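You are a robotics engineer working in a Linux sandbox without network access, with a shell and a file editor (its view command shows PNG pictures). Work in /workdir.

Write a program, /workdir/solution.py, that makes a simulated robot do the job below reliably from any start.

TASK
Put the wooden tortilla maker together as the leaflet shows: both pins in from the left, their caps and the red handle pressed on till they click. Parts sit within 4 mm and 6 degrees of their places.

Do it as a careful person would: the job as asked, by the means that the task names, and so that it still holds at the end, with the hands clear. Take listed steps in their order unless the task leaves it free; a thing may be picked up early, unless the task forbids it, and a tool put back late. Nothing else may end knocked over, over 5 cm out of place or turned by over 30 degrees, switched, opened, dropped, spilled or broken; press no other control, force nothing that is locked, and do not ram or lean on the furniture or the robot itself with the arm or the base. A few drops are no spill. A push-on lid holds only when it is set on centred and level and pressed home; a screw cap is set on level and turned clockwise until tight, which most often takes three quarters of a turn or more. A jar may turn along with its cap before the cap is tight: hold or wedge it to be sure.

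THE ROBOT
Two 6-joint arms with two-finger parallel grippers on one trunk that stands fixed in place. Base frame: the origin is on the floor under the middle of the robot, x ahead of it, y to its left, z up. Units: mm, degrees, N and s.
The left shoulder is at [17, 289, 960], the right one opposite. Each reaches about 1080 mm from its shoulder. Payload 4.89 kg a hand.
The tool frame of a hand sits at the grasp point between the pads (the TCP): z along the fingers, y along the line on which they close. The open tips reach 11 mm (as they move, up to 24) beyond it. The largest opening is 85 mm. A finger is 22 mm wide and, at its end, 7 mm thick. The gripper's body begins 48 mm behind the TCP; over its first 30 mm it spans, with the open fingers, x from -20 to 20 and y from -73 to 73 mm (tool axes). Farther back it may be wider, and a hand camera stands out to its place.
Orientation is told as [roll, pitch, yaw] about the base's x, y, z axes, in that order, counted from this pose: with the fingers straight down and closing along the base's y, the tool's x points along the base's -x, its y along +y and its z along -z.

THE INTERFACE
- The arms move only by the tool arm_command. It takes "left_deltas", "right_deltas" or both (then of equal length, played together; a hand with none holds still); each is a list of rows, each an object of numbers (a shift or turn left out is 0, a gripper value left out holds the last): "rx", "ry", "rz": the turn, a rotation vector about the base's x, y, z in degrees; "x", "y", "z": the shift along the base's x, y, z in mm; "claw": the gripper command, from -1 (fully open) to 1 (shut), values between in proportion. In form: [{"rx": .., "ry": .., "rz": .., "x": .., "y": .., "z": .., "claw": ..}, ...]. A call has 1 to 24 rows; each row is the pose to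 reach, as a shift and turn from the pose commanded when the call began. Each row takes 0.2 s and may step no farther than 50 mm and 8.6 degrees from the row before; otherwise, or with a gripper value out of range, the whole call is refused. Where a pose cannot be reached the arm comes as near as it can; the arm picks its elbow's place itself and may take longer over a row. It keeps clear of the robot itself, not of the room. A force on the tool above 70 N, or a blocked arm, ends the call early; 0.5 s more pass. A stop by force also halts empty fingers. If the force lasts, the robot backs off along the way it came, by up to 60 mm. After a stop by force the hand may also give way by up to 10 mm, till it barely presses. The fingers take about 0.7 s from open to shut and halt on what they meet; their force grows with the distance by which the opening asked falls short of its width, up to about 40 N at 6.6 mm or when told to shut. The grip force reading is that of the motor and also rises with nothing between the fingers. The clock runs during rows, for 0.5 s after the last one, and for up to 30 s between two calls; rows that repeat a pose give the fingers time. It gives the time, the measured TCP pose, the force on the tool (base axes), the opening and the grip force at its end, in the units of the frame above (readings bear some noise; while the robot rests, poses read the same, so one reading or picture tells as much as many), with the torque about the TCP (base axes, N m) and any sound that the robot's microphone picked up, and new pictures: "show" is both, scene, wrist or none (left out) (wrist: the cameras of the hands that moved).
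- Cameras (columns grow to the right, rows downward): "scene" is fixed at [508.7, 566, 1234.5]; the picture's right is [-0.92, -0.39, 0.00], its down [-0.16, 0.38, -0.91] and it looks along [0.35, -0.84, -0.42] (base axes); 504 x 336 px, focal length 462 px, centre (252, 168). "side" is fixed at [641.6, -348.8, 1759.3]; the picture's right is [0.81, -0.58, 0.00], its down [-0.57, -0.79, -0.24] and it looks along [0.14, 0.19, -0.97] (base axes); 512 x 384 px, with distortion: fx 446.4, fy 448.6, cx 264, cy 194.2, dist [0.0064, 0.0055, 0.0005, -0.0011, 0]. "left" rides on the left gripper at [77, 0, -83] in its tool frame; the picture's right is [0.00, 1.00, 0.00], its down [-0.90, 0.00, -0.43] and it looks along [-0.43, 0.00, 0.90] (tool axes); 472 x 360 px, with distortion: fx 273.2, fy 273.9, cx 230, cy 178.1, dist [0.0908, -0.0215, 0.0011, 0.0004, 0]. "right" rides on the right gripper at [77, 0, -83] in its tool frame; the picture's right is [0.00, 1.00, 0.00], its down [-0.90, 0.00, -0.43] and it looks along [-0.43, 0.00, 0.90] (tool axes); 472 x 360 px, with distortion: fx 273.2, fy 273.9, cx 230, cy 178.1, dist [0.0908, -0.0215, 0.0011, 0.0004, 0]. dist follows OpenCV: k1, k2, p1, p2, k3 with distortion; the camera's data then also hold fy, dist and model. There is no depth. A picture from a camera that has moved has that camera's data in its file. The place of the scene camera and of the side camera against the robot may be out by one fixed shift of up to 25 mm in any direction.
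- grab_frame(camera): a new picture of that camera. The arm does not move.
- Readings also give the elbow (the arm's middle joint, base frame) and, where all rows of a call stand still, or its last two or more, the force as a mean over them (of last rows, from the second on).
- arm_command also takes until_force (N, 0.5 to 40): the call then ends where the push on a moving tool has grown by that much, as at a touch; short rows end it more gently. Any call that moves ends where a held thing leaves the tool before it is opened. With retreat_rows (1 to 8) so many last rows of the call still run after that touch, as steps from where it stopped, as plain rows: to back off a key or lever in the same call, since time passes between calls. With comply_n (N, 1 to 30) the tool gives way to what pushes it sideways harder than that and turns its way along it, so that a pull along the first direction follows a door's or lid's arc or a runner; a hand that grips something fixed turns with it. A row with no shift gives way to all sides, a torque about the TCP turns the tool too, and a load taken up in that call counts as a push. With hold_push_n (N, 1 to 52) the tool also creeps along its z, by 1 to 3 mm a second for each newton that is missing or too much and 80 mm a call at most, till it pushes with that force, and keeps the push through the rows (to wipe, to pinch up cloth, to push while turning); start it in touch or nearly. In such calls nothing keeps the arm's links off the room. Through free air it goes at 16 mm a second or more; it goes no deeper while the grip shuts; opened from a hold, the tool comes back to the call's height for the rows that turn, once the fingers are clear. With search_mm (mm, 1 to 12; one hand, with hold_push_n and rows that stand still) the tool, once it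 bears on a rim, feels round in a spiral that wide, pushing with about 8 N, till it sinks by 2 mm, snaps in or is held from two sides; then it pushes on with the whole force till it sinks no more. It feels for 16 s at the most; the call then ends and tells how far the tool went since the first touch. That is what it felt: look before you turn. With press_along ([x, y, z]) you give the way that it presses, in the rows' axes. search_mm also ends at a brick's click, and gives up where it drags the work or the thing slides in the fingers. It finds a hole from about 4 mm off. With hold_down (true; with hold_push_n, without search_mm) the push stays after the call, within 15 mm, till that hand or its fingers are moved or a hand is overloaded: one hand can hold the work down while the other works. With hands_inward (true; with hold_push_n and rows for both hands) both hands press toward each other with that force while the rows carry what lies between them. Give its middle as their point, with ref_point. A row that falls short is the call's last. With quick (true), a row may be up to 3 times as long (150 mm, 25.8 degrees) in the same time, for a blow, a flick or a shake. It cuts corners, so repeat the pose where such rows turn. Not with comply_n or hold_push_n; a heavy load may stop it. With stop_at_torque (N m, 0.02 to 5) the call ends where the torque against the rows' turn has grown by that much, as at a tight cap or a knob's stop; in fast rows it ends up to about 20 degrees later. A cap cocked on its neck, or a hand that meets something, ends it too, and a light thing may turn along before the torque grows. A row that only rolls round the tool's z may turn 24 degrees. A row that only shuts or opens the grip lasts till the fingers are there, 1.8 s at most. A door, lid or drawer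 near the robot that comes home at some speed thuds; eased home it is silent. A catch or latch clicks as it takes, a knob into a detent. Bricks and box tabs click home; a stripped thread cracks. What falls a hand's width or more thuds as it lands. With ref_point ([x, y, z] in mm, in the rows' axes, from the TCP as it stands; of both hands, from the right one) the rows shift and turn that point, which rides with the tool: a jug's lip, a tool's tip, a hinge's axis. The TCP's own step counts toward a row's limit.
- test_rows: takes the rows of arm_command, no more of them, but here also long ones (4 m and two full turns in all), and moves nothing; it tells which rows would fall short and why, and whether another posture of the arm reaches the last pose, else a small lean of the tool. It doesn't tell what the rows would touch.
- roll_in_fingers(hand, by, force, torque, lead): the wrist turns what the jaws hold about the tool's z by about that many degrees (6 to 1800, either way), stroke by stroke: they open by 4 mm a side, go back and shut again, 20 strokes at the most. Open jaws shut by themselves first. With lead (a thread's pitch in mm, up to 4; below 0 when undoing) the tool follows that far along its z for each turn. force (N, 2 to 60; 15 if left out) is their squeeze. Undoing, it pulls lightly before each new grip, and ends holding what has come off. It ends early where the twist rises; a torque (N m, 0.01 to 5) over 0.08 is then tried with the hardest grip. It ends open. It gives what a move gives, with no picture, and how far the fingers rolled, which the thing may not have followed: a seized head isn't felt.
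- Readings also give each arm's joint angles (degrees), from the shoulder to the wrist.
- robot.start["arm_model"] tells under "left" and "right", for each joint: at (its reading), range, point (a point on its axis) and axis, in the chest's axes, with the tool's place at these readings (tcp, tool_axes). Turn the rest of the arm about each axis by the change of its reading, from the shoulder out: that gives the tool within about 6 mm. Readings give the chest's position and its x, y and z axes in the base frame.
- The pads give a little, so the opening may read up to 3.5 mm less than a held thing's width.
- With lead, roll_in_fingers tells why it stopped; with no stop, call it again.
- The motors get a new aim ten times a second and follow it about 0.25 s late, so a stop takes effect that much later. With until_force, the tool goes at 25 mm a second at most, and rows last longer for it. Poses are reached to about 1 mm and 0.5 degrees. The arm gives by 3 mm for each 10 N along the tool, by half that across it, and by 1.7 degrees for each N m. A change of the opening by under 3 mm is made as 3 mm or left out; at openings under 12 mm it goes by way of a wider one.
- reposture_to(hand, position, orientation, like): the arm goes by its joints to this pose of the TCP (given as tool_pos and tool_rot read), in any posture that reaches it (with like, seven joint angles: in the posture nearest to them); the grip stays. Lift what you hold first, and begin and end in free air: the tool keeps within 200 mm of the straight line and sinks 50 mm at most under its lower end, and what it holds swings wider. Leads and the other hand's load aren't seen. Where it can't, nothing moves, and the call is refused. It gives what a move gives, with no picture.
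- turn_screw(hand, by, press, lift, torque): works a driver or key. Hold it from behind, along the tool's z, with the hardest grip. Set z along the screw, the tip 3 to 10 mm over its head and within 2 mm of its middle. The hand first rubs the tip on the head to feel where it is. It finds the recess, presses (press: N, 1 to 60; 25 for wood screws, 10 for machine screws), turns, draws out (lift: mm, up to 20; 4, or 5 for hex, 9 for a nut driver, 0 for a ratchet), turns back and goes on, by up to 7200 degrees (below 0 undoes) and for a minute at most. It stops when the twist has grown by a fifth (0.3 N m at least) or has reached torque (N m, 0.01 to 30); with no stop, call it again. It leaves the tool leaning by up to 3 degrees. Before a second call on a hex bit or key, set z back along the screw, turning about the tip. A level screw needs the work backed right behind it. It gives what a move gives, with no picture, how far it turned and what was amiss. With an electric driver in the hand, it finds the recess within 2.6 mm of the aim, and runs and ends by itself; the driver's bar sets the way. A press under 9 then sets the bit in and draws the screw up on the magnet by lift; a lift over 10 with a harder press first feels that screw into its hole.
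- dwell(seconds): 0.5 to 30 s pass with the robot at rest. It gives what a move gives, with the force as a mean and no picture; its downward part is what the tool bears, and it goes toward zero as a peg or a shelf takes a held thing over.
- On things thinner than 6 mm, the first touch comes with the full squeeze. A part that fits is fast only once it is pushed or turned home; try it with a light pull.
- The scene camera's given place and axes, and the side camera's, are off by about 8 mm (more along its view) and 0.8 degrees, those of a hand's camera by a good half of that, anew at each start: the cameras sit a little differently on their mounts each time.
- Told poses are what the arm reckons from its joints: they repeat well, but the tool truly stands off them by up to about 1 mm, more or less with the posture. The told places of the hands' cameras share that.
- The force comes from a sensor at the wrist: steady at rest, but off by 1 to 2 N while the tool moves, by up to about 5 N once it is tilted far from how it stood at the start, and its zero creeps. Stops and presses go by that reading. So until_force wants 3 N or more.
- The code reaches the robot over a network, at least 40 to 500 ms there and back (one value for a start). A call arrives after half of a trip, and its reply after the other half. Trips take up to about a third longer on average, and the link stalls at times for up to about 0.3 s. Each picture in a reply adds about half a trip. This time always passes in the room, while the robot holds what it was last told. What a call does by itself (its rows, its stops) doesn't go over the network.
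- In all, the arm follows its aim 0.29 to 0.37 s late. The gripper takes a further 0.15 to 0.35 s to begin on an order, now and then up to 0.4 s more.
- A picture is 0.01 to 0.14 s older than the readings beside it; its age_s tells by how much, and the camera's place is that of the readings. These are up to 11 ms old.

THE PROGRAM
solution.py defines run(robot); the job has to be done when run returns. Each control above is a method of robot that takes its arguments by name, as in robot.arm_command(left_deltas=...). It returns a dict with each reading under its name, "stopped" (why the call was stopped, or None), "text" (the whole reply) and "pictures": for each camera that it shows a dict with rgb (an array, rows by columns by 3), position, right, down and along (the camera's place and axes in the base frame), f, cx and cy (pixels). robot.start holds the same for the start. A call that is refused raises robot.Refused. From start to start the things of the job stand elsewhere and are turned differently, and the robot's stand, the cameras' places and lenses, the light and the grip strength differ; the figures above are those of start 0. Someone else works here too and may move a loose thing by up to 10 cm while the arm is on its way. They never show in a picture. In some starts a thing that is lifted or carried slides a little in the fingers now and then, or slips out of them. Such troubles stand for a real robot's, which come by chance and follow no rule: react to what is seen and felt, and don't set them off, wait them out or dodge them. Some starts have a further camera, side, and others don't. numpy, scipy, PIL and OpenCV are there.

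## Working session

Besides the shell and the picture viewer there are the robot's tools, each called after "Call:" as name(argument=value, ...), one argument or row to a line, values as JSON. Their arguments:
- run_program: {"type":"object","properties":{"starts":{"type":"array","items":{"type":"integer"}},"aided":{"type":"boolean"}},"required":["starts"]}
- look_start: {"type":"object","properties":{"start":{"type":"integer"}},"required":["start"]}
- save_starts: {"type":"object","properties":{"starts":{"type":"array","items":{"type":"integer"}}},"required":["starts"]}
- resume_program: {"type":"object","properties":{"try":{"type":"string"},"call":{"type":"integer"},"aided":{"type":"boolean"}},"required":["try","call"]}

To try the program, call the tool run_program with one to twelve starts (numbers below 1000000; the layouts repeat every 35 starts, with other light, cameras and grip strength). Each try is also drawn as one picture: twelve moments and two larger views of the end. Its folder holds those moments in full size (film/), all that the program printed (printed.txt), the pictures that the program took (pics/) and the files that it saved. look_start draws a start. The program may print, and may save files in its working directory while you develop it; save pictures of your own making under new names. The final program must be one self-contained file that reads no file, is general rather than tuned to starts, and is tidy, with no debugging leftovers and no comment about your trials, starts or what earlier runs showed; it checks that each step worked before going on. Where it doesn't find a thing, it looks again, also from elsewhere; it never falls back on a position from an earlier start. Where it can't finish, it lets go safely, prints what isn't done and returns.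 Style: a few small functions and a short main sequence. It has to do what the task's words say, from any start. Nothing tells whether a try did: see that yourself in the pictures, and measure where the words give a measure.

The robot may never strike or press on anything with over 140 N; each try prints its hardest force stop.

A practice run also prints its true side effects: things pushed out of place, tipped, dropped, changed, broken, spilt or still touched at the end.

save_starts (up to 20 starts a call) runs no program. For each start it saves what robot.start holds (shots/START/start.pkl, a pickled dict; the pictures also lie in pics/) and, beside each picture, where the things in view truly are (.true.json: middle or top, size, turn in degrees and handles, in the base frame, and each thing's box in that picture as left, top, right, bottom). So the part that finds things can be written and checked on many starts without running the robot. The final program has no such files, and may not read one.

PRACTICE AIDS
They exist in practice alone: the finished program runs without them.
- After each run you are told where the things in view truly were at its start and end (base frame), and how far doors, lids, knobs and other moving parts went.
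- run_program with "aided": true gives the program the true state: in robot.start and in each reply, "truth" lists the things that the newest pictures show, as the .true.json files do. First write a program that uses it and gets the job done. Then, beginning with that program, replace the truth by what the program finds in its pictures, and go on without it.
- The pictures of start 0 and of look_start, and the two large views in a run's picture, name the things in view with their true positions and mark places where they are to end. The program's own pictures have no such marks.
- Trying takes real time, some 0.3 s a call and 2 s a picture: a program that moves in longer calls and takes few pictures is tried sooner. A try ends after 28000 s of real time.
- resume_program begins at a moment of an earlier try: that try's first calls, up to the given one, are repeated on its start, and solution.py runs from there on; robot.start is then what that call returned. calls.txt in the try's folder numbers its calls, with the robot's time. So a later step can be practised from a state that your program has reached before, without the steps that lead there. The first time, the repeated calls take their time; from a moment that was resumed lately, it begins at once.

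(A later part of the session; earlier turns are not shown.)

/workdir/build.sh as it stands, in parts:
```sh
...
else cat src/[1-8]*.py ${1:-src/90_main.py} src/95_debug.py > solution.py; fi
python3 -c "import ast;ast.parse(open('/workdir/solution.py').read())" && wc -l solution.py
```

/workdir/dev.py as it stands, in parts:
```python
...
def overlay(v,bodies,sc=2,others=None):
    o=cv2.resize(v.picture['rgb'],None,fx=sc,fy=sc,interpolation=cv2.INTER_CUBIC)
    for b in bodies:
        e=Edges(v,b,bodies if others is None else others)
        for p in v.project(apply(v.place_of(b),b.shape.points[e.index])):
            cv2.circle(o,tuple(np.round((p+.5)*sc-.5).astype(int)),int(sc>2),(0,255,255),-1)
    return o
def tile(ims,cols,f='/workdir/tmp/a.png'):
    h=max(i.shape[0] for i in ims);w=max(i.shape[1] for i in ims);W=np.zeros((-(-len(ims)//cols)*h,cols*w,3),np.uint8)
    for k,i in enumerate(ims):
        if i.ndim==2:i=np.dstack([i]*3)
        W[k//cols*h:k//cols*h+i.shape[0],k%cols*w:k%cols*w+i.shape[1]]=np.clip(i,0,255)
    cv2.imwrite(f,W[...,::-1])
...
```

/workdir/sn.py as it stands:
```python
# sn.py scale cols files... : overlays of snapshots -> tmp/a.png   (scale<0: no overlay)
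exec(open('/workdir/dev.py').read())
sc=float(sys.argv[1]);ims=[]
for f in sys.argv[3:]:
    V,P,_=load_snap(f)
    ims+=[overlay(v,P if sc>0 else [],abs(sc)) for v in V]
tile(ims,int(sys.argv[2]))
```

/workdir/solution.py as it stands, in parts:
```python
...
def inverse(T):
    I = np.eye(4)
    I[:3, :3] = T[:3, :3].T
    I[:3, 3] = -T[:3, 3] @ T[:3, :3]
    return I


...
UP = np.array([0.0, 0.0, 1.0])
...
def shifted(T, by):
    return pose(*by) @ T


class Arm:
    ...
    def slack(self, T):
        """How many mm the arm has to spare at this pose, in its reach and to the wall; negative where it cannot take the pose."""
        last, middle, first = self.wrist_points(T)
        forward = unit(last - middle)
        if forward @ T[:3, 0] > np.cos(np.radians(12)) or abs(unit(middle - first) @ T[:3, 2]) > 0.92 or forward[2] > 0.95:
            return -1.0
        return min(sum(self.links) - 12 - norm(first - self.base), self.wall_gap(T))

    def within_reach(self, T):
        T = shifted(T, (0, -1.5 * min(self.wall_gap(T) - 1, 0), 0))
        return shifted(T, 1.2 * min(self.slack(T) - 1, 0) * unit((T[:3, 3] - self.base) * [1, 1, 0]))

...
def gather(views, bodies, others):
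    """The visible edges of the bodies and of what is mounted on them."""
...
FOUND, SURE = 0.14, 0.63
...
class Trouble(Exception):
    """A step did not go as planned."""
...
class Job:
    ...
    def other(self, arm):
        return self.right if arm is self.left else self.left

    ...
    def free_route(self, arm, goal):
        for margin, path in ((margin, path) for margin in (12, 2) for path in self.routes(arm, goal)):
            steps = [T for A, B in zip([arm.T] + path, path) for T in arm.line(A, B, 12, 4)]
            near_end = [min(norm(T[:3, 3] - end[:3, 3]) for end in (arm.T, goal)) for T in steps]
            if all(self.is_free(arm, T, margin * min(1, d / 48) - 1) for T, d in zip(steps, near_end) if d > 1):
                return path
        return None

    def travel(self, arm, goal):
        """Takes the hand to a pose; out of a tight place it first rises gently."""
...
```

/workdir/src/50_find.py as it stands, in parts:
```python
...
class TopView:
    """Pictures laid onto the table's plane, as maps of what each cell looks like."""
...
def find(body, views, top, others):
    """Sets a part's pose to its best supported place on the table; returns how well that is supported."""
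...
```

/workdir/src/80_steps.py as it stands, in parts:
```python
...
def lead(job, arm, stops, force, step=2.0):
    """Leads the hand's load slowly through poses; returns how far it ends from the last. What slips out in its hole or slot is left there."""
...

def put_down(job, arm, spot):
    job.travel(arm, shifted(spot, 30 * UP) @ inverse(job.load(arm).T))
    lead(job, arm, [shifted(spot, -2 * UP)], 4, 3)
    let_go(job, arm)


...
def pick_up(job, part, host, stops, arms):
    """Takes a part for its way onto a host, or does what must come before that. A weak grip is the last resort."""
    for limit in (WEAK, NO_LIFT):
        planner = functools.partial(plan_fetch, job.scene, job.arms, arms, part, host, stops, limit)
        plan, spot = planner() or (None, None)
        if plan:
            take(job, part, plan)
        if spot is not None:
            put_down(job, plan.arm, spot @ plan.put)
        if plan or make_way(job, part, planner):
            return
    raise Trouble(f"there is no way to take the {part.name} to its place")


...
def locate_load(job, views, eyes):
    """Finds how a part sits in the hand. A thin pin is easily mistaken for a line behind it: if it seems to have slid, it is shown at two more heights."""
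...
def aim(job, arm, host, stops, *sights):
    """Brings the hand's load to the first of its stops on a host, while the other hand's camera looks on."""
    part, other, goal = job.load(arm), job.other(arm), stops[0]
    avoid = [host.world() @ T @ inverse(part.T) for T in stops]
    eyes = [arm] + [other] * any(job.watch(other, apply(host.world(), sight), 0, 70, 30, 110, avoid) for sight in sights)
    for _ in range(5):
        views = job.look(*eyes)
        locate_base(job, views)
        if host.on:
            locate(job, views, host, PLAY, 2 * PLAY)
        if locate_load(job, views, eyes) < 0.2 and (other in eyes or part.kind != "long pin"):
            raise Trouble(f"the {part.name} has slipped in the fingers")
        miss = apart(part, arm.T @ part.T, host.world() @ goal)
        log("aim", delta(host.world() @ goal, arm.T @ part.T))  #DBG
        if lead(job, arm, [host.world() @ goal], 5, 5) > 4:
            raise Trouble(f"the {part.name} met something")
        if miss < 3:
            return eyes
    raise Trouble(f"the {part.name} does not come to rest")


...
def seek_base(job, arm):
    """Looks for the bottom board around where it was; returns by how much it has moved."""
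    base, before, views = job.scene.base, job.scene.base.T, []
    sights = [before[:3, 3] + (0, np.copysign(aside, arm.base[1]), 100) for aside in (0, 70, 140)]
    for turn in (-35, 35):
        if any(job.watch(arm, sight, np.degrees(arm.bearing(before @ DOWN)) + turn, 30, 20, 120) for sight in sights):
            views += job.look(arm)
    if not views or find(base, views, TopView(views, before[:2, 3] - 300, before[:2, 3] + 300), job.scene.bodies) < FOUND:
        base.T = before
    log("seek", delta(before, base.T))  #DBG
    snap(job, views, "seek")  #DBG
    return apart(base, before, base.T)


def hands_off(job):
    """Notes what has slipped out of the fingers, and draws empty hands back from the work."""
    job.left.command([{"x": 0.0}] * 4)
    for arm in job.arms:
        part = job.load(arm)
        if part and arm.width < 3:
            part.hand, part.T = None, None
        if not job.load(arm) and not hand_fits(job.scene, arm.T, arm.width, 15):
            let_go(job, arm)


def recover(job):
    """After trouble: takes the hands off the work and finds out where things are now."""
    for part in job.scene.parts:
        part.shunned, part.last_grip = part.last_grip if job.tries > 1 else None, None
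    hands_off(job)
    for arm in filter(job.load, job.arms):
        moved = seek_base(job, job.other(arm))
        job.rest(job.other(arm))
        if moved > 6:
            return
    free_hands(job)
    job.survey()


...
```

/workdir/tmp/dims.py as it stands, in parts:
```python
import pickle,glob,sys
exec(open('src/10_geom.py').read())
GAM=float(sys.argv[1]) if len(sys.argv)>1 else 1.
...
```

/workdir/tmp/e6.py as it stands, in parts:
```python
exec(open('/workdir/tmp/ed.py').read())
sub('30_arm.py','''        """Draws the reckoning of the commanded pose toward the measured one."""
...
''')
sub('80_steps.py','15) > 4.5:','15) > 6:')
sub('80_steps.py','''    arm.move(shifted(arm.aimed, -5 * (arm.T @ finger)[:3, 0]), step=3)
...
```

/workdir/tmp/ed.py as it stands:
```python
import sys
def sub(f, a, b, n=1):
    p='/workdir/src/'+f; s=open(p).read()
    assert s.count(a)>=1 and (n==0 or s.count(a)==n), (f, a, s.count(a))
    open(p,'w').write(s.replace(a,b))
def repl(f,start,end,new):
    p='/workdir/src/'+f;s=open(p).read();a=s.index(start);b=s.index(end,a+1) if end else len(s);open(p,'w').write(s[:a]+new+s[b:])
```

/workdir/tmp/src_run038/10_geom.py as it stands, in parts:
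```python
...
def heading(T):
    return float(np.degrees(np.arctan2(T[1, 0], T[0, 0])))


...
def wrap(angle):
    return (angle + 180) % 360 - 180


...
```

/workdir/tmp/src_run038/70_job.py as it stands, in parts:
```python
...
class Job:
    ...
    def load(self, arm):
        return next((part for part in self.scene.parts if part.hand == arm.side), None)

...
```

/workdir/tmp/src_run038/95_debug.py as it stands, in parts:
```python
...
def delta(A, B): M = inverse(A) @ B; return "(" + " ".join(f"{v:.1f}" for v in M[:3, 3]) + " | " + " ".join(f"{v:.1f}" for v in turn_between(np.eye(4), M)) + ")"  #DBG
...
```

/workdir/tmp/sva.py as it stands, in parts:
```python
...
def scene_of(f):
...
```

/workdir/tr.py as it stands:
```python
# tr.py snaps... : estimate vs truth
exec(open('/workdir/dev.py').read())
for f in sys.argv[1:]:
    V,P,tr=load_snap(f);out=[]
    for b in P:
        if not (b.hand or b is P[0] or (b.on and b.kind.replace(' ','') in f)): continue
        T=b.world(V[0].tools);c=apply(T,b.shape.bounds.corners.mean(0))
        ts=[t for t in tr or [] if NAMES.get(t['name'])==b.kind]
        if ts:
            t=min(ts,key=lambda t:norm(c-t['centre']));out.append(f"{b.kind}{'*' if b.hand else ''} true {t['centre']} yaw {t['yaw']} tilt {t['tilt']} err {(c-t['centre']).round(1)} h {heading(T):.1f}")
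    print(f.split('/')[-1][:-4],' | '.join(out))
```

```bash
cd /workdir && R=runs/038_start123; ls $R | grep -E "longpin|seek"; grep -A16 "TROUBLE" $R/log.txt | cut -c1-200; python3 sn.py 1.3 2 $(ls $R/s*longpin.pkl | head -2); python3 tr.py $(ls $R/s*longpin.pkl | head -2); python3 tr.py runs/038_start119/s*lost.pkl runs/038_start121/s*lost.pkl; sed -n '/^\[95\] TROUBLE/,/CHECKPOINT 2/p' runs/038_start119/log.txt | cut -c1-170
```

```text
s008_longpin.pkl
s009_longpin.pkl
s010_seek.pkl
s013_longpin.pkl
s014_longpin.pkl
[187] TROUBLE the long pin has slipped in the fingers 62
[187] CHECKPOINT t62 62
[189] vantage right 30.0 20 0 0
[194] vantage right 22.5 20 0 0
[198] seek (0.5 -1.2 0.0 | 0.0 0.0 0.1)
[212]   ! left ['stopped in row 12 (left hand): UF']
[212] lead (-0.3 -0.4 1.5 | -0.1 -0.1 0.3) [ 0.3 -0.1  1.1] 7.9
[259] found bottom board 0.52 (array([ 897., -239.]), -6)
[259] found lever 0.56 (array([ 997., -360.]), 0)
[259]   ways lever:0.86/0.75 tipped lever:0.64/0.69
[259] found handle 0.75 (array([ 739., -479.]), -97)
[259] found block 0.82 (array([725.,  56.]), 4)
[259]   ways block:1.31/0.88 tipped block:0.43/0.41
[259] found cap 0.61 (array([ 712., -313.]), 107)
[259]   ways cap:0.80/0.65 tipped cap:0.44/0.48
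[259] found cap 0.59 (array([ 964., -456.]), -56)
[259]   ways cap:0.65/0.65 tipped cap:0.51/0.55
s008_longpin bottom board true [898.0, -240.0, 788.0] yaw -96.0 tilt 0 err [-1.4 -0.1  1.6] h -6.5 | long pin* true [820.0, -37.0, 817.0] yaw -4.0 tilt 90 err [ 0.2  1.3 -0.1] h -96.8
s009_longpin bottom board true [898.0, -240.0, 788.0] yaw -96.0 tilt 0 err [-1.4  1.9  1.6] h -6.5 | long pin* true [819.0, -37.0, 777.0] yaw -5.0 tilt 90 err [ 0.6  1.3 -0.1] h -96.4
s003_lost bottom board true [960.0, -261.0, 788.0] yaw -90.0 tilt 0 err [-88.1  13.5   1.6] h -1.8 | top board* true [848.0, -246.0, 849.0] yaw -90.0 tilt 5 err [-1.1  1.6  4.2] h 0.0
s007_lost bottom board true [960.0, -261.0, 788.0] yaw -90.0 tilt 0 err [  1.8 -31.    1.6] h 91.3 | top board* true [959.0, -323.0, 848.0] yaw 0.0 tilt 1 err [-0.6 -0.2  5.3] h 90.1
s004_lost bottom board true [886.0, -238.0, 788.0] yaw -80.0 tilt 0 err [ 28.6 -13.4   1.6] h 9.5 | top board* true [885.0, -253.0, 854.0] yaw -80.0 tilt 0 err [-0.4 -0.3 -0.4] h 9.4
[95] TROUBLE the bottom board is no longer where it was 28
[95] CHECKPOINT t28 28
[97] vantage left 22.5 30 0 0
[101] vantage left 15.0 30 0 90
[106] seek (86.8 -42.8 0.0 | 0.0 0.0 91.7)
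[120]   ! right ['stopped in row 12 (right hand): UF']
[120] lead (-0.4 -0.3 4.8 | 0.5 0.3 0.1) [ 2.9 -2.3 -2.3] 18.2
[123] plan top board right (125.0 -35.1 45.9 | 31.3 31.3 -86.0) 24 [0. 0. 0.] [0. 0. 0.]
[128] hover top board 0.72 (-0.1 0.0 0.0 | 0.0 0.0 -0.2)
[135] gripped 18.2 [ 3.3  -2.84 -0.7 ] 25.6 (-0.4 0.1 0.3 | -0.1 -0.4 -0.2)
[150]   ! right ['stopped in row 12 (right hand): UF']
[150] lead (-0.8 -0.5 2.6 | 0.1 0.2 0.0) [-2.9  1.6 -0.1] 18.2
[154] plan top board right (125.0 3.2 46.0 | -7.9 -7.9 -89.8) 38 [0. 0. 0.] [0. 0. 0.]
[159] hover top board 0.7 (-0.6 0.9 0.0 | 0.0 0.0 -0.3)
[167] gripped 18.2 [ 0.58 -0.59 -0.28] 25.5 (0.2 0.3 -0.0 | 0.2 -0.1 0.0)
[174]   base (1.5 -4.1 0.0 | 0.0 0.0 1.3) [0.07]
[174] TROUBLE the bottom board is no longer where it was 59
[174] CHECKPOINT t59 59
[176] vantage left 0.0 40 180 -90
[182] vantage left -30.0 40 0 50
[186] seek (31.4 0.5 0.0 | -0.0 -0.0 -91.5)
[202]   ! right ['stopped in row 11 (right hand): UF']
[202] lead (-0.7 0.8 7.0 | 0.1 0.3 -0.2) [ 0.9 -0.7 -2.8] 18.2
[205] plan top board left (80.0 0.0 37.3 | 0.0 0.0 0.0) 85 [0. 0. 0.] [0. 0. 0.]
[217] hover top board 0.64 (-0.7 -1.1 0.0 | 0.0 0.0 -0.2)
[224] gripped 68.0 [-0.09  0.13  0.73] 26.3 (-0.5 -0.3 -0.1 | 0.1 0.2 0.1)
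[233]   ! left ['stopped in row 12 (left hand): UF']
[233] lead (0.2 0.3 2.1 | -0.1 0.1 -0.1) [ 0.1 -0.2 -2.3] 68.0
[236] plan top board right (80.1 0.0 39.0 | 0.0 -10.0 0.0) 85 [0. 0. 0.] [0. 0. 0.]
[250] hover top board 0.69 (1.0 -0.1 0.0 | 0.0 0.0 0.3)
[257] gripped 68.0 [-0.77 -0.53  0.59] 25.9 (0.2 -0.3 -0.3 | -0.4 -0.3 -0.0)
[261] vantage left -52.5 40 0 90
[269]   base (-0.2 -0.4 0.0 | 0.0 0.0 0.0) [0.35 0.73]
[269]   locate top board 0.55 (0.5 0.0 -0.1 | 0.4 2.0 0.4) 0.50 (0.6 0.1 -0.1 | 0.4 2.5 0.2)
[269] aim (-0.4 1.0 42.5 | -0.2 1.8 -0.6)
[272] lead (0.2 0.0 0.2 | 0.3 -0.0 -0.1) [-0.5 -0.7 -3.7] 68.0
[274]   base (0.7 -0.0 0.0 | 0.0 0.0 -0.1) [0.33 0.75]
[274]   locate top board 0.61 (0.4 0.0 -0.1 | -0.1 1.0 -0.3) 0.54 (0.4 0.0 -0.2 | -0.1 1.0 -0.4)
[274] aim (-0.4 -0.3 1.8 | 0.3 1.0 0.2)
[275] lead (0.2 -0.6 0.1 | 0.0 -0.0 0.2) [ 0.  -0.5 -3.6] 68.0
[286] lead (1.0 -0.2 0.4 | 0.0 -0.2 0.1) [ 3.  -1.1 -1.8] 68.0
[291]   base (1.0 0.0 0.0 | 0.0 0.0 0.2) [0.54 0.66]
[291]   locate top board 0.70 (-0.4 0.4 0.0 | 0.0 0.0 -0.1) 0.59 (0.1 0.6 -0.7 | -0.4 0.0 -0.1)
[291] CHECK top board 0.7 (-0.4 0.4 0.0 | 0.0 0.0 -0.1)
[291] CHECKPOINT 2 100
```

View /workdir/tmp/a.png

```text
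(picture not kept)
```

```bash
cd /workdir && cat > tmp/sk.py <<'E'
import sys
exec(open('/workdir/tmp/sva.py').read().split("if __name__")[0])
import re
for f in sorted(glob.glob(sys.argv[1])):
    try: sc,V=scene_of(f)
    except Exception as e: print(f,'skip',e);continue
    vs,ps,tr=pickle.load(open(f,'rb'))
    for p,(k,T,h,on) in zip(sc.parts,ps): p.hand=h
    n=int(f.split('/')[-1][1:4]);prev=glob.glob(os.path.dirname(f)+f'/s{n-1:03d}_*.pkl')
    if not prev or not V: continue
    before=pickle.load(open(prev[0],'rb'))[1][0][1]
    t=[t for t in tr or [] if t['name']=='bottom board']
    L=[]
    def vlog(*a): L.append((float(round(a[2],2)),float(a[3]),*map(int,a[4]),a[5]))
    base=sc.base;base.T=before;t0=time.time()
    m=(refind(base,V,sc.bodies) if 'refind' in globals() else find(base,V,TopView(V,before[:2,3]-300,before[:2,3]+300),sc.bodies))
    print(f[5:-9],len(V),f'{m:.2f} {time.time()-t0:.0f}s',delta(before,base.T),'err',(base.T[:2,3]-t[0]['centre'][:2]).round() if t else '',round(wrap(heading(base.T)-t[0]['yaw']-90)) if t else '',flush=True)
    if len(sys.argv)>2: print(np.array(L));tile([overlay(v,[base],1.3,sc.bodies) for v in V],2)
E
python3 tmp/sk.py 'runs/0[23]*/s*_seek.pkl'; python3 tmp/sk.py 'runs/038_start119/s004_seek.pkl' v
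```

```text
026_start37/s031 2 0.09 14s (-11.3 -1.2 0.0 | 0.0 0.0 20.0) err [-15.   5.] 23
026_start37/s036 2 0.09 14s (-12.4 1.1 0.0 | 0.0 0.0 14.9) err [-15.  11.] 19
026_start67/s009 2 0.39 1s (0.9 -4.2 0.0 | 0.0 0.0 0.5) err [ 0. -2.] 0
026_start67/s013 2 0.38 1s (0.5 -3.9 0.0 | 0.0 0.0 0.5) err [ 0. -1.] 0
026_start67/s017 2 0.39 1s (1.0 -4.0 0.0 | 0.0 0.0 0.5) err [ 0. -2.] 0
026_start67/s021 2 0.39 1s (0.7 -4.2 0.0 | 0.0 0.0 0.5) err [ 0. -2.] 0
026_start67/s022 2 0.38 1s (0.1 0.2 0.0 | 0.0 0.0 -0.0) err [ 0. -2.] 0
026_start67/s023 2 0.38 1s (-0.1 -0.1 0.0 | 0.0 0.0 0.0) err [ 0. -2.] 0
026_start67/s024 2 0.39 1s (0.1 0.0 0.0 | 0.0 0.0 -0.0) err [ 0. -2.] 0
028_start56/s012 2 0.40 6s (-0.9 -0.3 0.0 | 0.0 0.0 -0.0) err [-1. -0.] 0
028_start56/s013 2 0.39 1s (-0.9 -0.1 0.0 | 0.0 0.0 -0.0) err [-1. -0.] 0
028_start56/s014 2 0.40 1s (0.2 -0.0 0.0 | 0.0 0.0 -0.0) err [-1. -0.] 0
028_start56/s015 2 0.40 1s (0.1 -0.3 0.0 | 0.0 0.0 -0.0) err [-1. -0.] 0
028_start56/s016 2 0.40 5s (0.1 -0.0 0.0 | 0.0 0.0 0.0) err [-1. -0.] 0
028_start56/s017 2 0.40 5s (0.0 0.2 0.0 | 0.0 0.0 0.0) err [-1. -0.] 0
028_start56/s018 2 0.42 1s (-0.1 0.2 0.0 | 0.0 0.0 -0.0) err [-1. -0.] 0
028_start60/s008 2 0.34 1s (-0.6 0.3 0.0 | 0.0 0.0 -0.3) err [-1. -0.] 0
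028_start60/s016 2 0.33 2s (0.1 0.7 0.0 | 0.0 0.0 -0.6) err [-1.  0.] 0
029_start56/s004 1 0.37 1s (50.0 -26.5 0.0 | 0.0 0.0 0.8) err [-1. -1.] 0
029_start66/s004 2 0.38 3s (-8.0 28.9 0.0 | 0.0 0.0 -0.7) err [1. 0.] 0
029_start68/s004 1 0.15 2s (-68.6 -96.5 0.0 | 0.0 0.0 91.2) err [  17. -110.] 90
029_start68/s007 2 0.08 5s (16.9 -3.6 0.0 | -0.0 -0.0 -142.2) err [118. -36.] -10
030_start63/s005 2 0.22 3s (20.0 -82.8 0.0 | 0.0 0.0 177.6) err [  56. -111.] 176
030_start71/s003 2 0.40 3s (0.4 -0.1 0.0 | 0.0 0.0 -0.0) err [ 0. -1.] 0
030_start71/s008 2 0.35 1s (0.4 -0.1 0.0 | 0.0 0.0 0.0) err [ 0. -1.] 0
030_start71/s011 2 0.39 3s (0.3 -0.1 0.0 | 0.0 0.0 -0.0) err [ 0. -1.] 0
030_start71/s016 2 0.35 1s (0.2 -0.1 0.0 | 0.0 0.0 0.0) err [-0. -1.] 0
030_start71/s019 2 0.39 3s (0.4 -0.2 0.0 | 0.0 0.0 0.0) err [ 0. -1.] 0
030_start73/s005 2 0.34 3s (-14.6 -92.1 0.0 | 0.0 0.0 91.9) err [-32. -40.] 92
030_start73/s007 2 0.38 3s (42.9 -30.0 0.0 | -0.0 -0.0 -94.8) err [0. 1.] 0
030_start76/s019 2 0.43 1s (0.2 0.1 0.0 | 0.0 0.0 -0.1) err [0. 1.] 0
034_start80/s027 2 0.43 1s (0.1 -0.0 0.0 | 0.0 0.0 -0.0) err [ 1. -1.] 0
036_start91/s014 2 0.40 1s (-0.2 0.2 0.0 | 0.0 0.0 -0.0) err [-0. -0.] 0
036_start91/s015 2 0.39 1s (0.3 -0.0 0.0 | 0.0 0.0 -0.0) err [-0. -0.] 0
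036_start91/s016 2 0.37 5s (0.3 -0.3 0.0 | 0.0 0.0 0.0) err [ 0. -1.] 0
036_start91/s017 2 0.40 1s (-0.6 0.2 0.0 | 0.0 0.0 -0.0) err [-0. -0.] 0
036_start91/s018 2 0.39 1s (0.5 -0.1 0.0 | 0.0 0.0 0.0) err [ 0. -0.] 0
036_start91/s019 2 0.37 5s (0.1 -0.1 0.0 | 0.0 0.0 0.0) err [ 0. -1.] 0
036_start96/s037 2 0.11 16s (31.8 -5.9 0.0 | 0.0 0.0 -2.9) err [27. -1.] -1
036_start96/s042 2 0.30 15s (4.9 -5.1 0.0 | 0.0 0.0 -3.2) err [-0.  0.] 0
036_start96/s046 2 0.30 11s (-1.1 0.3 0.0 | 0.0 0.0 -0.0) err [-0.  0.] 0
036_start97/s004 2 0.36 1s (58.4 -5.2 0.0 | 0.0 0.0 6.9) err [0. 1.] 0
038_start119/s004 2 0.28 1s (86.8 -42.8 0.0 | 0.0 0.0 91.7) err [ -2. -32.] 90
038_start119/s008 2 0.39 1s (31.4 0.5 0.0 | -0.0 -0.0 -91.5) err [1. 1.] 0
038_start121/s005 2 0.14 5s (-23.8 -6.8 0.0 | 0.0 0.0 -19.8) err [  7. -24.] -20
038_start123/s010 2 0.40 5s (0.5 -1.2 0.0 | 0.0 0.0 0.1) err [-1.  1.] 0
038_start119/s004 2 0.28 2s (86.8 -42.8 0.0 | 0.0 0.0 91.7) err [ -2. -32.] 90
[[   0.4     0.55  982.   -293.     90.  ]
 [   0.4     0.6   985.   -293.    -90.  ]
 [   0.4     0.28  986.   -266.   -180.  ]
 [   0.4     0.32 1017.   -270.      1.  ]
 [   0.4     0.04  896.   -454.     -1.  ]
 [   0.4     0.06  899.   -488.   -164.  ]
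 [   0.4     0.08  879.   -444.    100.  ]
 [   0.4     0.04  904.   -437.    -72.  ]
 [   0.38    0.22  873.   -278.      0.  ]
 [   0.38    0.13  878.   -270.    179.  ]
 [   0.38    0.21  889.   -294.    102.  ]
 [   0.38    0.17  884.   -268.    -91.  ]
 [   0.4     0.7   958.   -293.     90.  ]]
```

View /workdir/tmp/a.png

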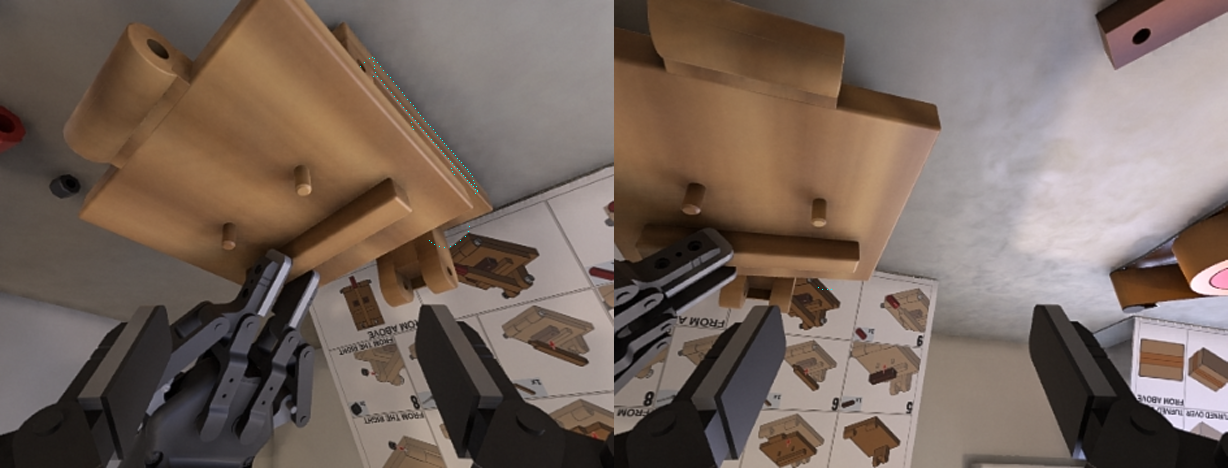

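```bash
cd /workdir && python3 - <<'E'
exec(open('tmp/ed.py').read())
sub('80_steps.py','''        if locate_load(job, views, eyes) < 0.2 and (other in eyes or part.kind != "long pin"):
''','''        if locate_load(job, views, eyes) < 0.2 and sum(len(e.index) for e in gather(views, [part], job.scene.bodies)) > 20:
''',1)
sub('80_steps.py','''def put_down(job, arm, spot):
    job.travel(arm, shifted(spot, 30 * UP) @ inverse(job.load(arm).T))
    lead(job, arm, [shifted(spot, -2 * UP)], 4, 3)
''','''def put_down(job, arm, spot, fall=np.inf):
    job.travel(arm, shifted(spot, 30 * UP) @ inverse(job.load(arm).T))
    if lead(job, arm, [shifted(spot, -2 * UP)], 4, 3) > fall:
        raise Trouble(f"something lies under the {job.load(arm).name}")
''',1)
sub('80_steps.py','put_down(job, plan.arm, spot @ plan.put)','put_down(job, plan.arm, spot @ plan.put, 18)',1)
sub('80_steps.py','''    if not views or find(base, views, TopView(views, before[:2, 3] - 300, before[:2, 3] + 300), job.scene.bodies) < FOUND:
        base.T = before
''','''    merit = find(base, views, TopView(views, before[:2, 3] - 300, before[:2, 3] + 300), job.scene.bodies) if views else 0
    if merit < 1.5 * FOUND or abs(wrap(heading(base.T) - heading(before))) > 45:
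        base.T = before
''',1)
sub('80_steps.py','''def hands_off(job):''','''def hold_aside(job, arm):
    """Takes the top board out of the way of a look at the bottom board."""
    shifts = [(back, np.copysign(aside, arm.base[1]), 20) for aside in (220, 150) for back in (-40, -120)]
    goals = (arm.within_reach(shifted(arm.aimed, shift)) for shift in shifts)
    goal = next((T for T in goals if arm.slack(T) > 0 and job.free_route(arm, T)), None)
    if goal is not None:
        job.travel(arm, goal)


def hands_off(job):''',1)
sub('80_steps.py','''        moved = seek_base(job, job.other(arm))
''','''        if job.load(arm).kind == "top board":
            hold_aside(job, arm)
        moved = seek_base(job, job.other(arm))
''',1)
E
cat res.sh; ./res.sh 038_start119 t28 28 1 2; tail -3 solution.py
```

```text
#!/bin/bash
# res.sh run checkpoint calls first [last]   (steps: 0 survey 1 top 2 long pin 3 cap 4 block 5 drag 6 lever 7 short pin 8 cap 9 handle)
cd /workdir; ./build.sh
printf 'STATE.update(restore=lambda robot: restore(robot, "/workdir/runs/%s/cp_%s.pkl", %s), first=%s, last=%s)\n' $1 $2 $3 $4 ${5:-99} >> solution.py
2013 solution.py
    extra = sounds(STATE["job"])  #DBG
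    if extra or reply["stopped"]: log("  !", arm.side, [e.replace("the force on the tool changed by as much as was asked; the commanded pose now lies on the row's line, as far along as the tool got", "UF") for e in extra])  #DBG
STATE.update(restore=lambda robot: restore(robot, "/workdir/runs/038_start119/cp_t28.pkl", 28), first=1, last=2)
```

Call:
resume_program(
  try="038_start119",
  call=28,
  aided=true,
)

```text
start 119: the program ran to its end; ended at 202 s after 34 calls; force stops 0; side effects: none; picture: runs/039_start119/film.png
truly, at the start (base frame, mm): bottom board middle [876.0, -245.0, 788.0], turned -90.0 degrees; top board middle [959.0, -20.0, 757.0], turned -109.0 degrees; pressure block middle [722.0, -34.0, 751.0], turned 144.0 degrees; wooden lever middle [882.0, -375.0, 752.0], turned -90.0 degrees; long pin middle [705.0, -190.0, 747.0], turned 89.0 degrees; short pin middle [1037.0, -469.0, 747.0], turned 89.0 degrees; pin cap middle [682.0, -315.0, 749.0], turned 155.0 degrees; pin cap middle [780.0, -458.0, 749.0], turned 154.0 degrees; lever handle middle [716.0, -437.0, 754.0], turned 162.0 degrees; red tape gun middle [866.0, 214.0, 769.0], turned 10.0 degrees
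truly, at the end (base frame, mm): bottom board middle [961.0, -261.0, 788.0], turned -90.0 degrees; top board middle [943.0, -261.0, 782.0], turned -90.0 degrees; pressure block middle [722.0, -34.0, 751.0], turned 144.0 degrees; wooden lever middle [882.0, -375.0, 752.0], turned -90.0 degrees; long pin middle [705.0, -190.0, 747.0], turned 89.0 degrees; short pin middle [1037.0, -469.0, 747.0], turned 89.0 degrees; pin cap middle [682.0, -315.0, 749.0], turned 155.0 degrees; pin cap middle [780.0, -458.0, 749.0], turned 154.0 degrees; lever handle middle [716.0, -437.0, 754.0], turned 162.0 degrees
truly, parts that move: brown carton right bottom flap turns from 90 (shut) to 0 (open) degrees: -0 at the start, -0 to -0 on the way, -0 at the end; brown carton back bottom flap turns from 90 (shut) to 0 (open) degrees: 0 at the start, 0 to 0 on the way, 0 at the end; brown carton right wall turns from 90 (shut) to 0 (open) degrees: 2 at the start, 2 to 2 on the way, 2 at the end; brown carton back wall turns from 90 (shut) to 0 (open) degrees: 178 at the start, 178 to 178 on the way, 178 at the end
The tortilla maker is put together.
```

```bash
cd /workdir && cut -c1-160 runs/039_start119/log.txt | head -14; grep -n "locate=\|locate_base\|def stub\|lambda" mock2.py mock.py | cut -c1-220 | head -30
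```

```text
[100] vantage left 7.5 30 0 0
[105] vantage left 0.0 30 0 50
[110] seek (88.6 -10.0 0.0 | 0.0 0.0 1.6)
[116] CHECKPOINT 1 35
[130]   ! right ['stopped in row 12 (right hand): UF']
[130] lead (-0.4 -0.9 4.8 | 0.4 0.4 0.3) [-2.3  2.2 -0.2] 18.2
[134] plan top board right (80.0 0.0 37.3 | 0.0 0.0 0.0) 85 [0. 0. 0.] [0. 0. 0.]
[147] hover top board 0.62 (-0.3 -0.5 0.0 | 0.0 0.0 -0.2)
[154] gripped 68.0 [-0.07 -0.11  1.3 ] 25.7 (0.5 -0.2 -0.4 | -0.1 0.1 0.1)
[160] vantage left 0.0 40 0 50
[167]   base (-0.4 -0.5 0.0 | 0.0 0.0 -0.1) [0.75 0.68]
[167]   locate top board 0.59 (-0.0 0.1 -0.3 | 0.1 1.9 -0.0) 0.56 (-0.1 0.1 -0.1 | 0.1 2.2 -0.1)
[167] aim (-0.3 0.3 43.3 | -0.0 2.1 0.0)
[170] lead (-0.3 -0.0 -0.8 | 0.1 0.0 0.0) [-0.2 -0.2 -4. ] 68.0
mock2.py:38:    print=_print if V else lambda *a,**k:L.append(' '.join(a)[:70]) if 'put together' not in a[0] else None
mock2.py:39:    try: STATE['restore']=lambda r:job;run(job.robot)
mock.py:37:Job.look=lambda s,*a:[None]
mock.py:46:settle=settle_any_way=settle_around=locate=match=lambda *a,**k:1
mock.py:47:locate_base=lambda *a:None
mock.py:48:seek_base=lambda *a:0
mock.py:76:    try: STATE['restore']=lambda r:job;run(job.robot)
```

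```bash
cd /workdir && grep -q lacks_hole mock.py || sed -i 's/^seek_base=lambda \*a:0/seek_base=lambda *a:0\nlacks_hole=lambda *a:False/' mock.py; cat build.sh mk2.sh; ./build.sh final; head -12 solution.py; python3 - <<'E'
import ast,re,collections
s=open('/workdir/solution.py').read();t=ast.parse(s)
words=collections.Counter(re.findall(r'[A-Za-z_]\w*',re.sub(r'""".*?"""','',s,flags=re.S)))
for n in ast.walk(t):
    if isinstance(n,(ast.FunctionDef,ast.ClassDef)) and words[n.name]<2: print('unused def',n.name)
    if isinstance(n,ast.FunctionDef):
        st={x.id for x in ast.walk(n) if isinstance(x,ast.Name) and isinstance(x.ctx,ast.Store)}|{a.arg for a in n.args.args}
        ld={x.id for x in ast.walk(n) if isinstance(x,ast.Name) and isinstance(x.ctx,ast.Load)}
        if st-ld-{'_','self'}: print('unused in',n.name,st-ld-{'_','self'})
for n in t.body:
    if isinstance(n,ast.Assign):
        for x in ast.walk(n):
            if isinstance(x,ast.Name) and isinstance(x.ctx,ast.Store) and words[x.id]<2: print('unused const',x.id)
print(max(map(len,s.split('\n'))),sum(len(l)>140 for l in s.split('\n')))
print([l for l in s.split('\n') if '#' in l])
E
./build.sh; (time timeout 500 bash mk2.sh 0 '03[78]') 2>&1 | tail -30 | cut -c1-160
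```

```text
#!/bin/bash
# ./build.sh [main file] : debug build;  ./build.sh final : stripped build
cd /workdir
if [ "$1" = final ]; then cat src/[1-8]*.py src/90_main.py | grep -v '#DBG$' > solution.py
else cat src/[1-8]*.py ${1:-src/90_main.py} src/95_debug.py > solution.py; fi
python3 -c "import ast;ast.parse(open('/workdir/solution.py').read())" && wc -l solution.py
export OMP_NUM_THREADS=1 OPENBLAS_NUM_THREADS=1
python3 mock2.py 0 $1 > tmp/m0_$1.txt 2>&1 &
python3 mock2.py 1 $1 > tmp/m1_$1.txt 2>&1
wait
cat tmp/m0_$1.txt tmp/m1_$1.txt | sort -n | grep -E "${2:-TROUBLE|TIMEOUT|REACH|WEAK|Error|Stopped}" | cut -c1-${3:-330}
cat tmp/m0_$1.txt tmp/m1_$1.txt | wc -l
1940 solution.py
import collections
import functools
import itertools

import cv2
import numpy as np
from scipy import ndimage
from scipy.spatial.transform import Rotation


# ---------------------------------------------------------------- poses

unused in fit {'mount'}
unused def run
174 21
['# ---------------------------------------------------------------- poses', '# ---------------------------------------------------------------- shapes', '# ---------------------------------------------------------------- the kit', '# Boards, block and lever: x runs from the hinge to the fork, y to the left, z up.', '# Pins, caps and handle: x is the way in which they are pushed on.', '# Where the parts belong: the block on the top board, the handle on the lever, the others on the bottom board.', '# A part that has fallen may lie a quarter turn off. These are the poses that the upright part then has in the tipped one.', '# ---------------------------------------------------------------- the arms', '# ---------------------------------------------------------------- seeing', '# ----------------------------------------------------------------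 finding parts on the table', '# ---------------------------------------------------------------- choosing grips and ways', '# Ranks of cost: grips that bear little, that only serve to drag, and that drag the bottom board by what is mounted on it.', "# For each kind of part: the point between the pads, the jaws' turn, the width, the room under that point, a cost.", '# ---------------------------------------------------------------- the robot at work', '# ---------------------------------------------------------------- handling', '# ---------------------------------------------------------------- the steps of the leaflet']
2013 solution.py
34

real	2m26.394s
user	4m36.348s
sys	0m0.249s
```

```bash
cd /workdir && python3 - <<'E'
exec(open('tmp/ed.py').read())
sub('10_geom.py','import collections\n','''"""Puts the wooden tortilla maker together in the leaflet's order.

The hand cameras find the parts by fitting their shapes to the edges in the pictures. One hand brings each part while
the other looks on or holds against it. Each step is checked by sight, touch or its click, and is tried again after a
new look if it has failed. The main sequence is at the end of the file.
"""

import collections
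''',1)
E
./build.sh; cp -r src tmp/src_run040
```

```text
2020 solution.py
```

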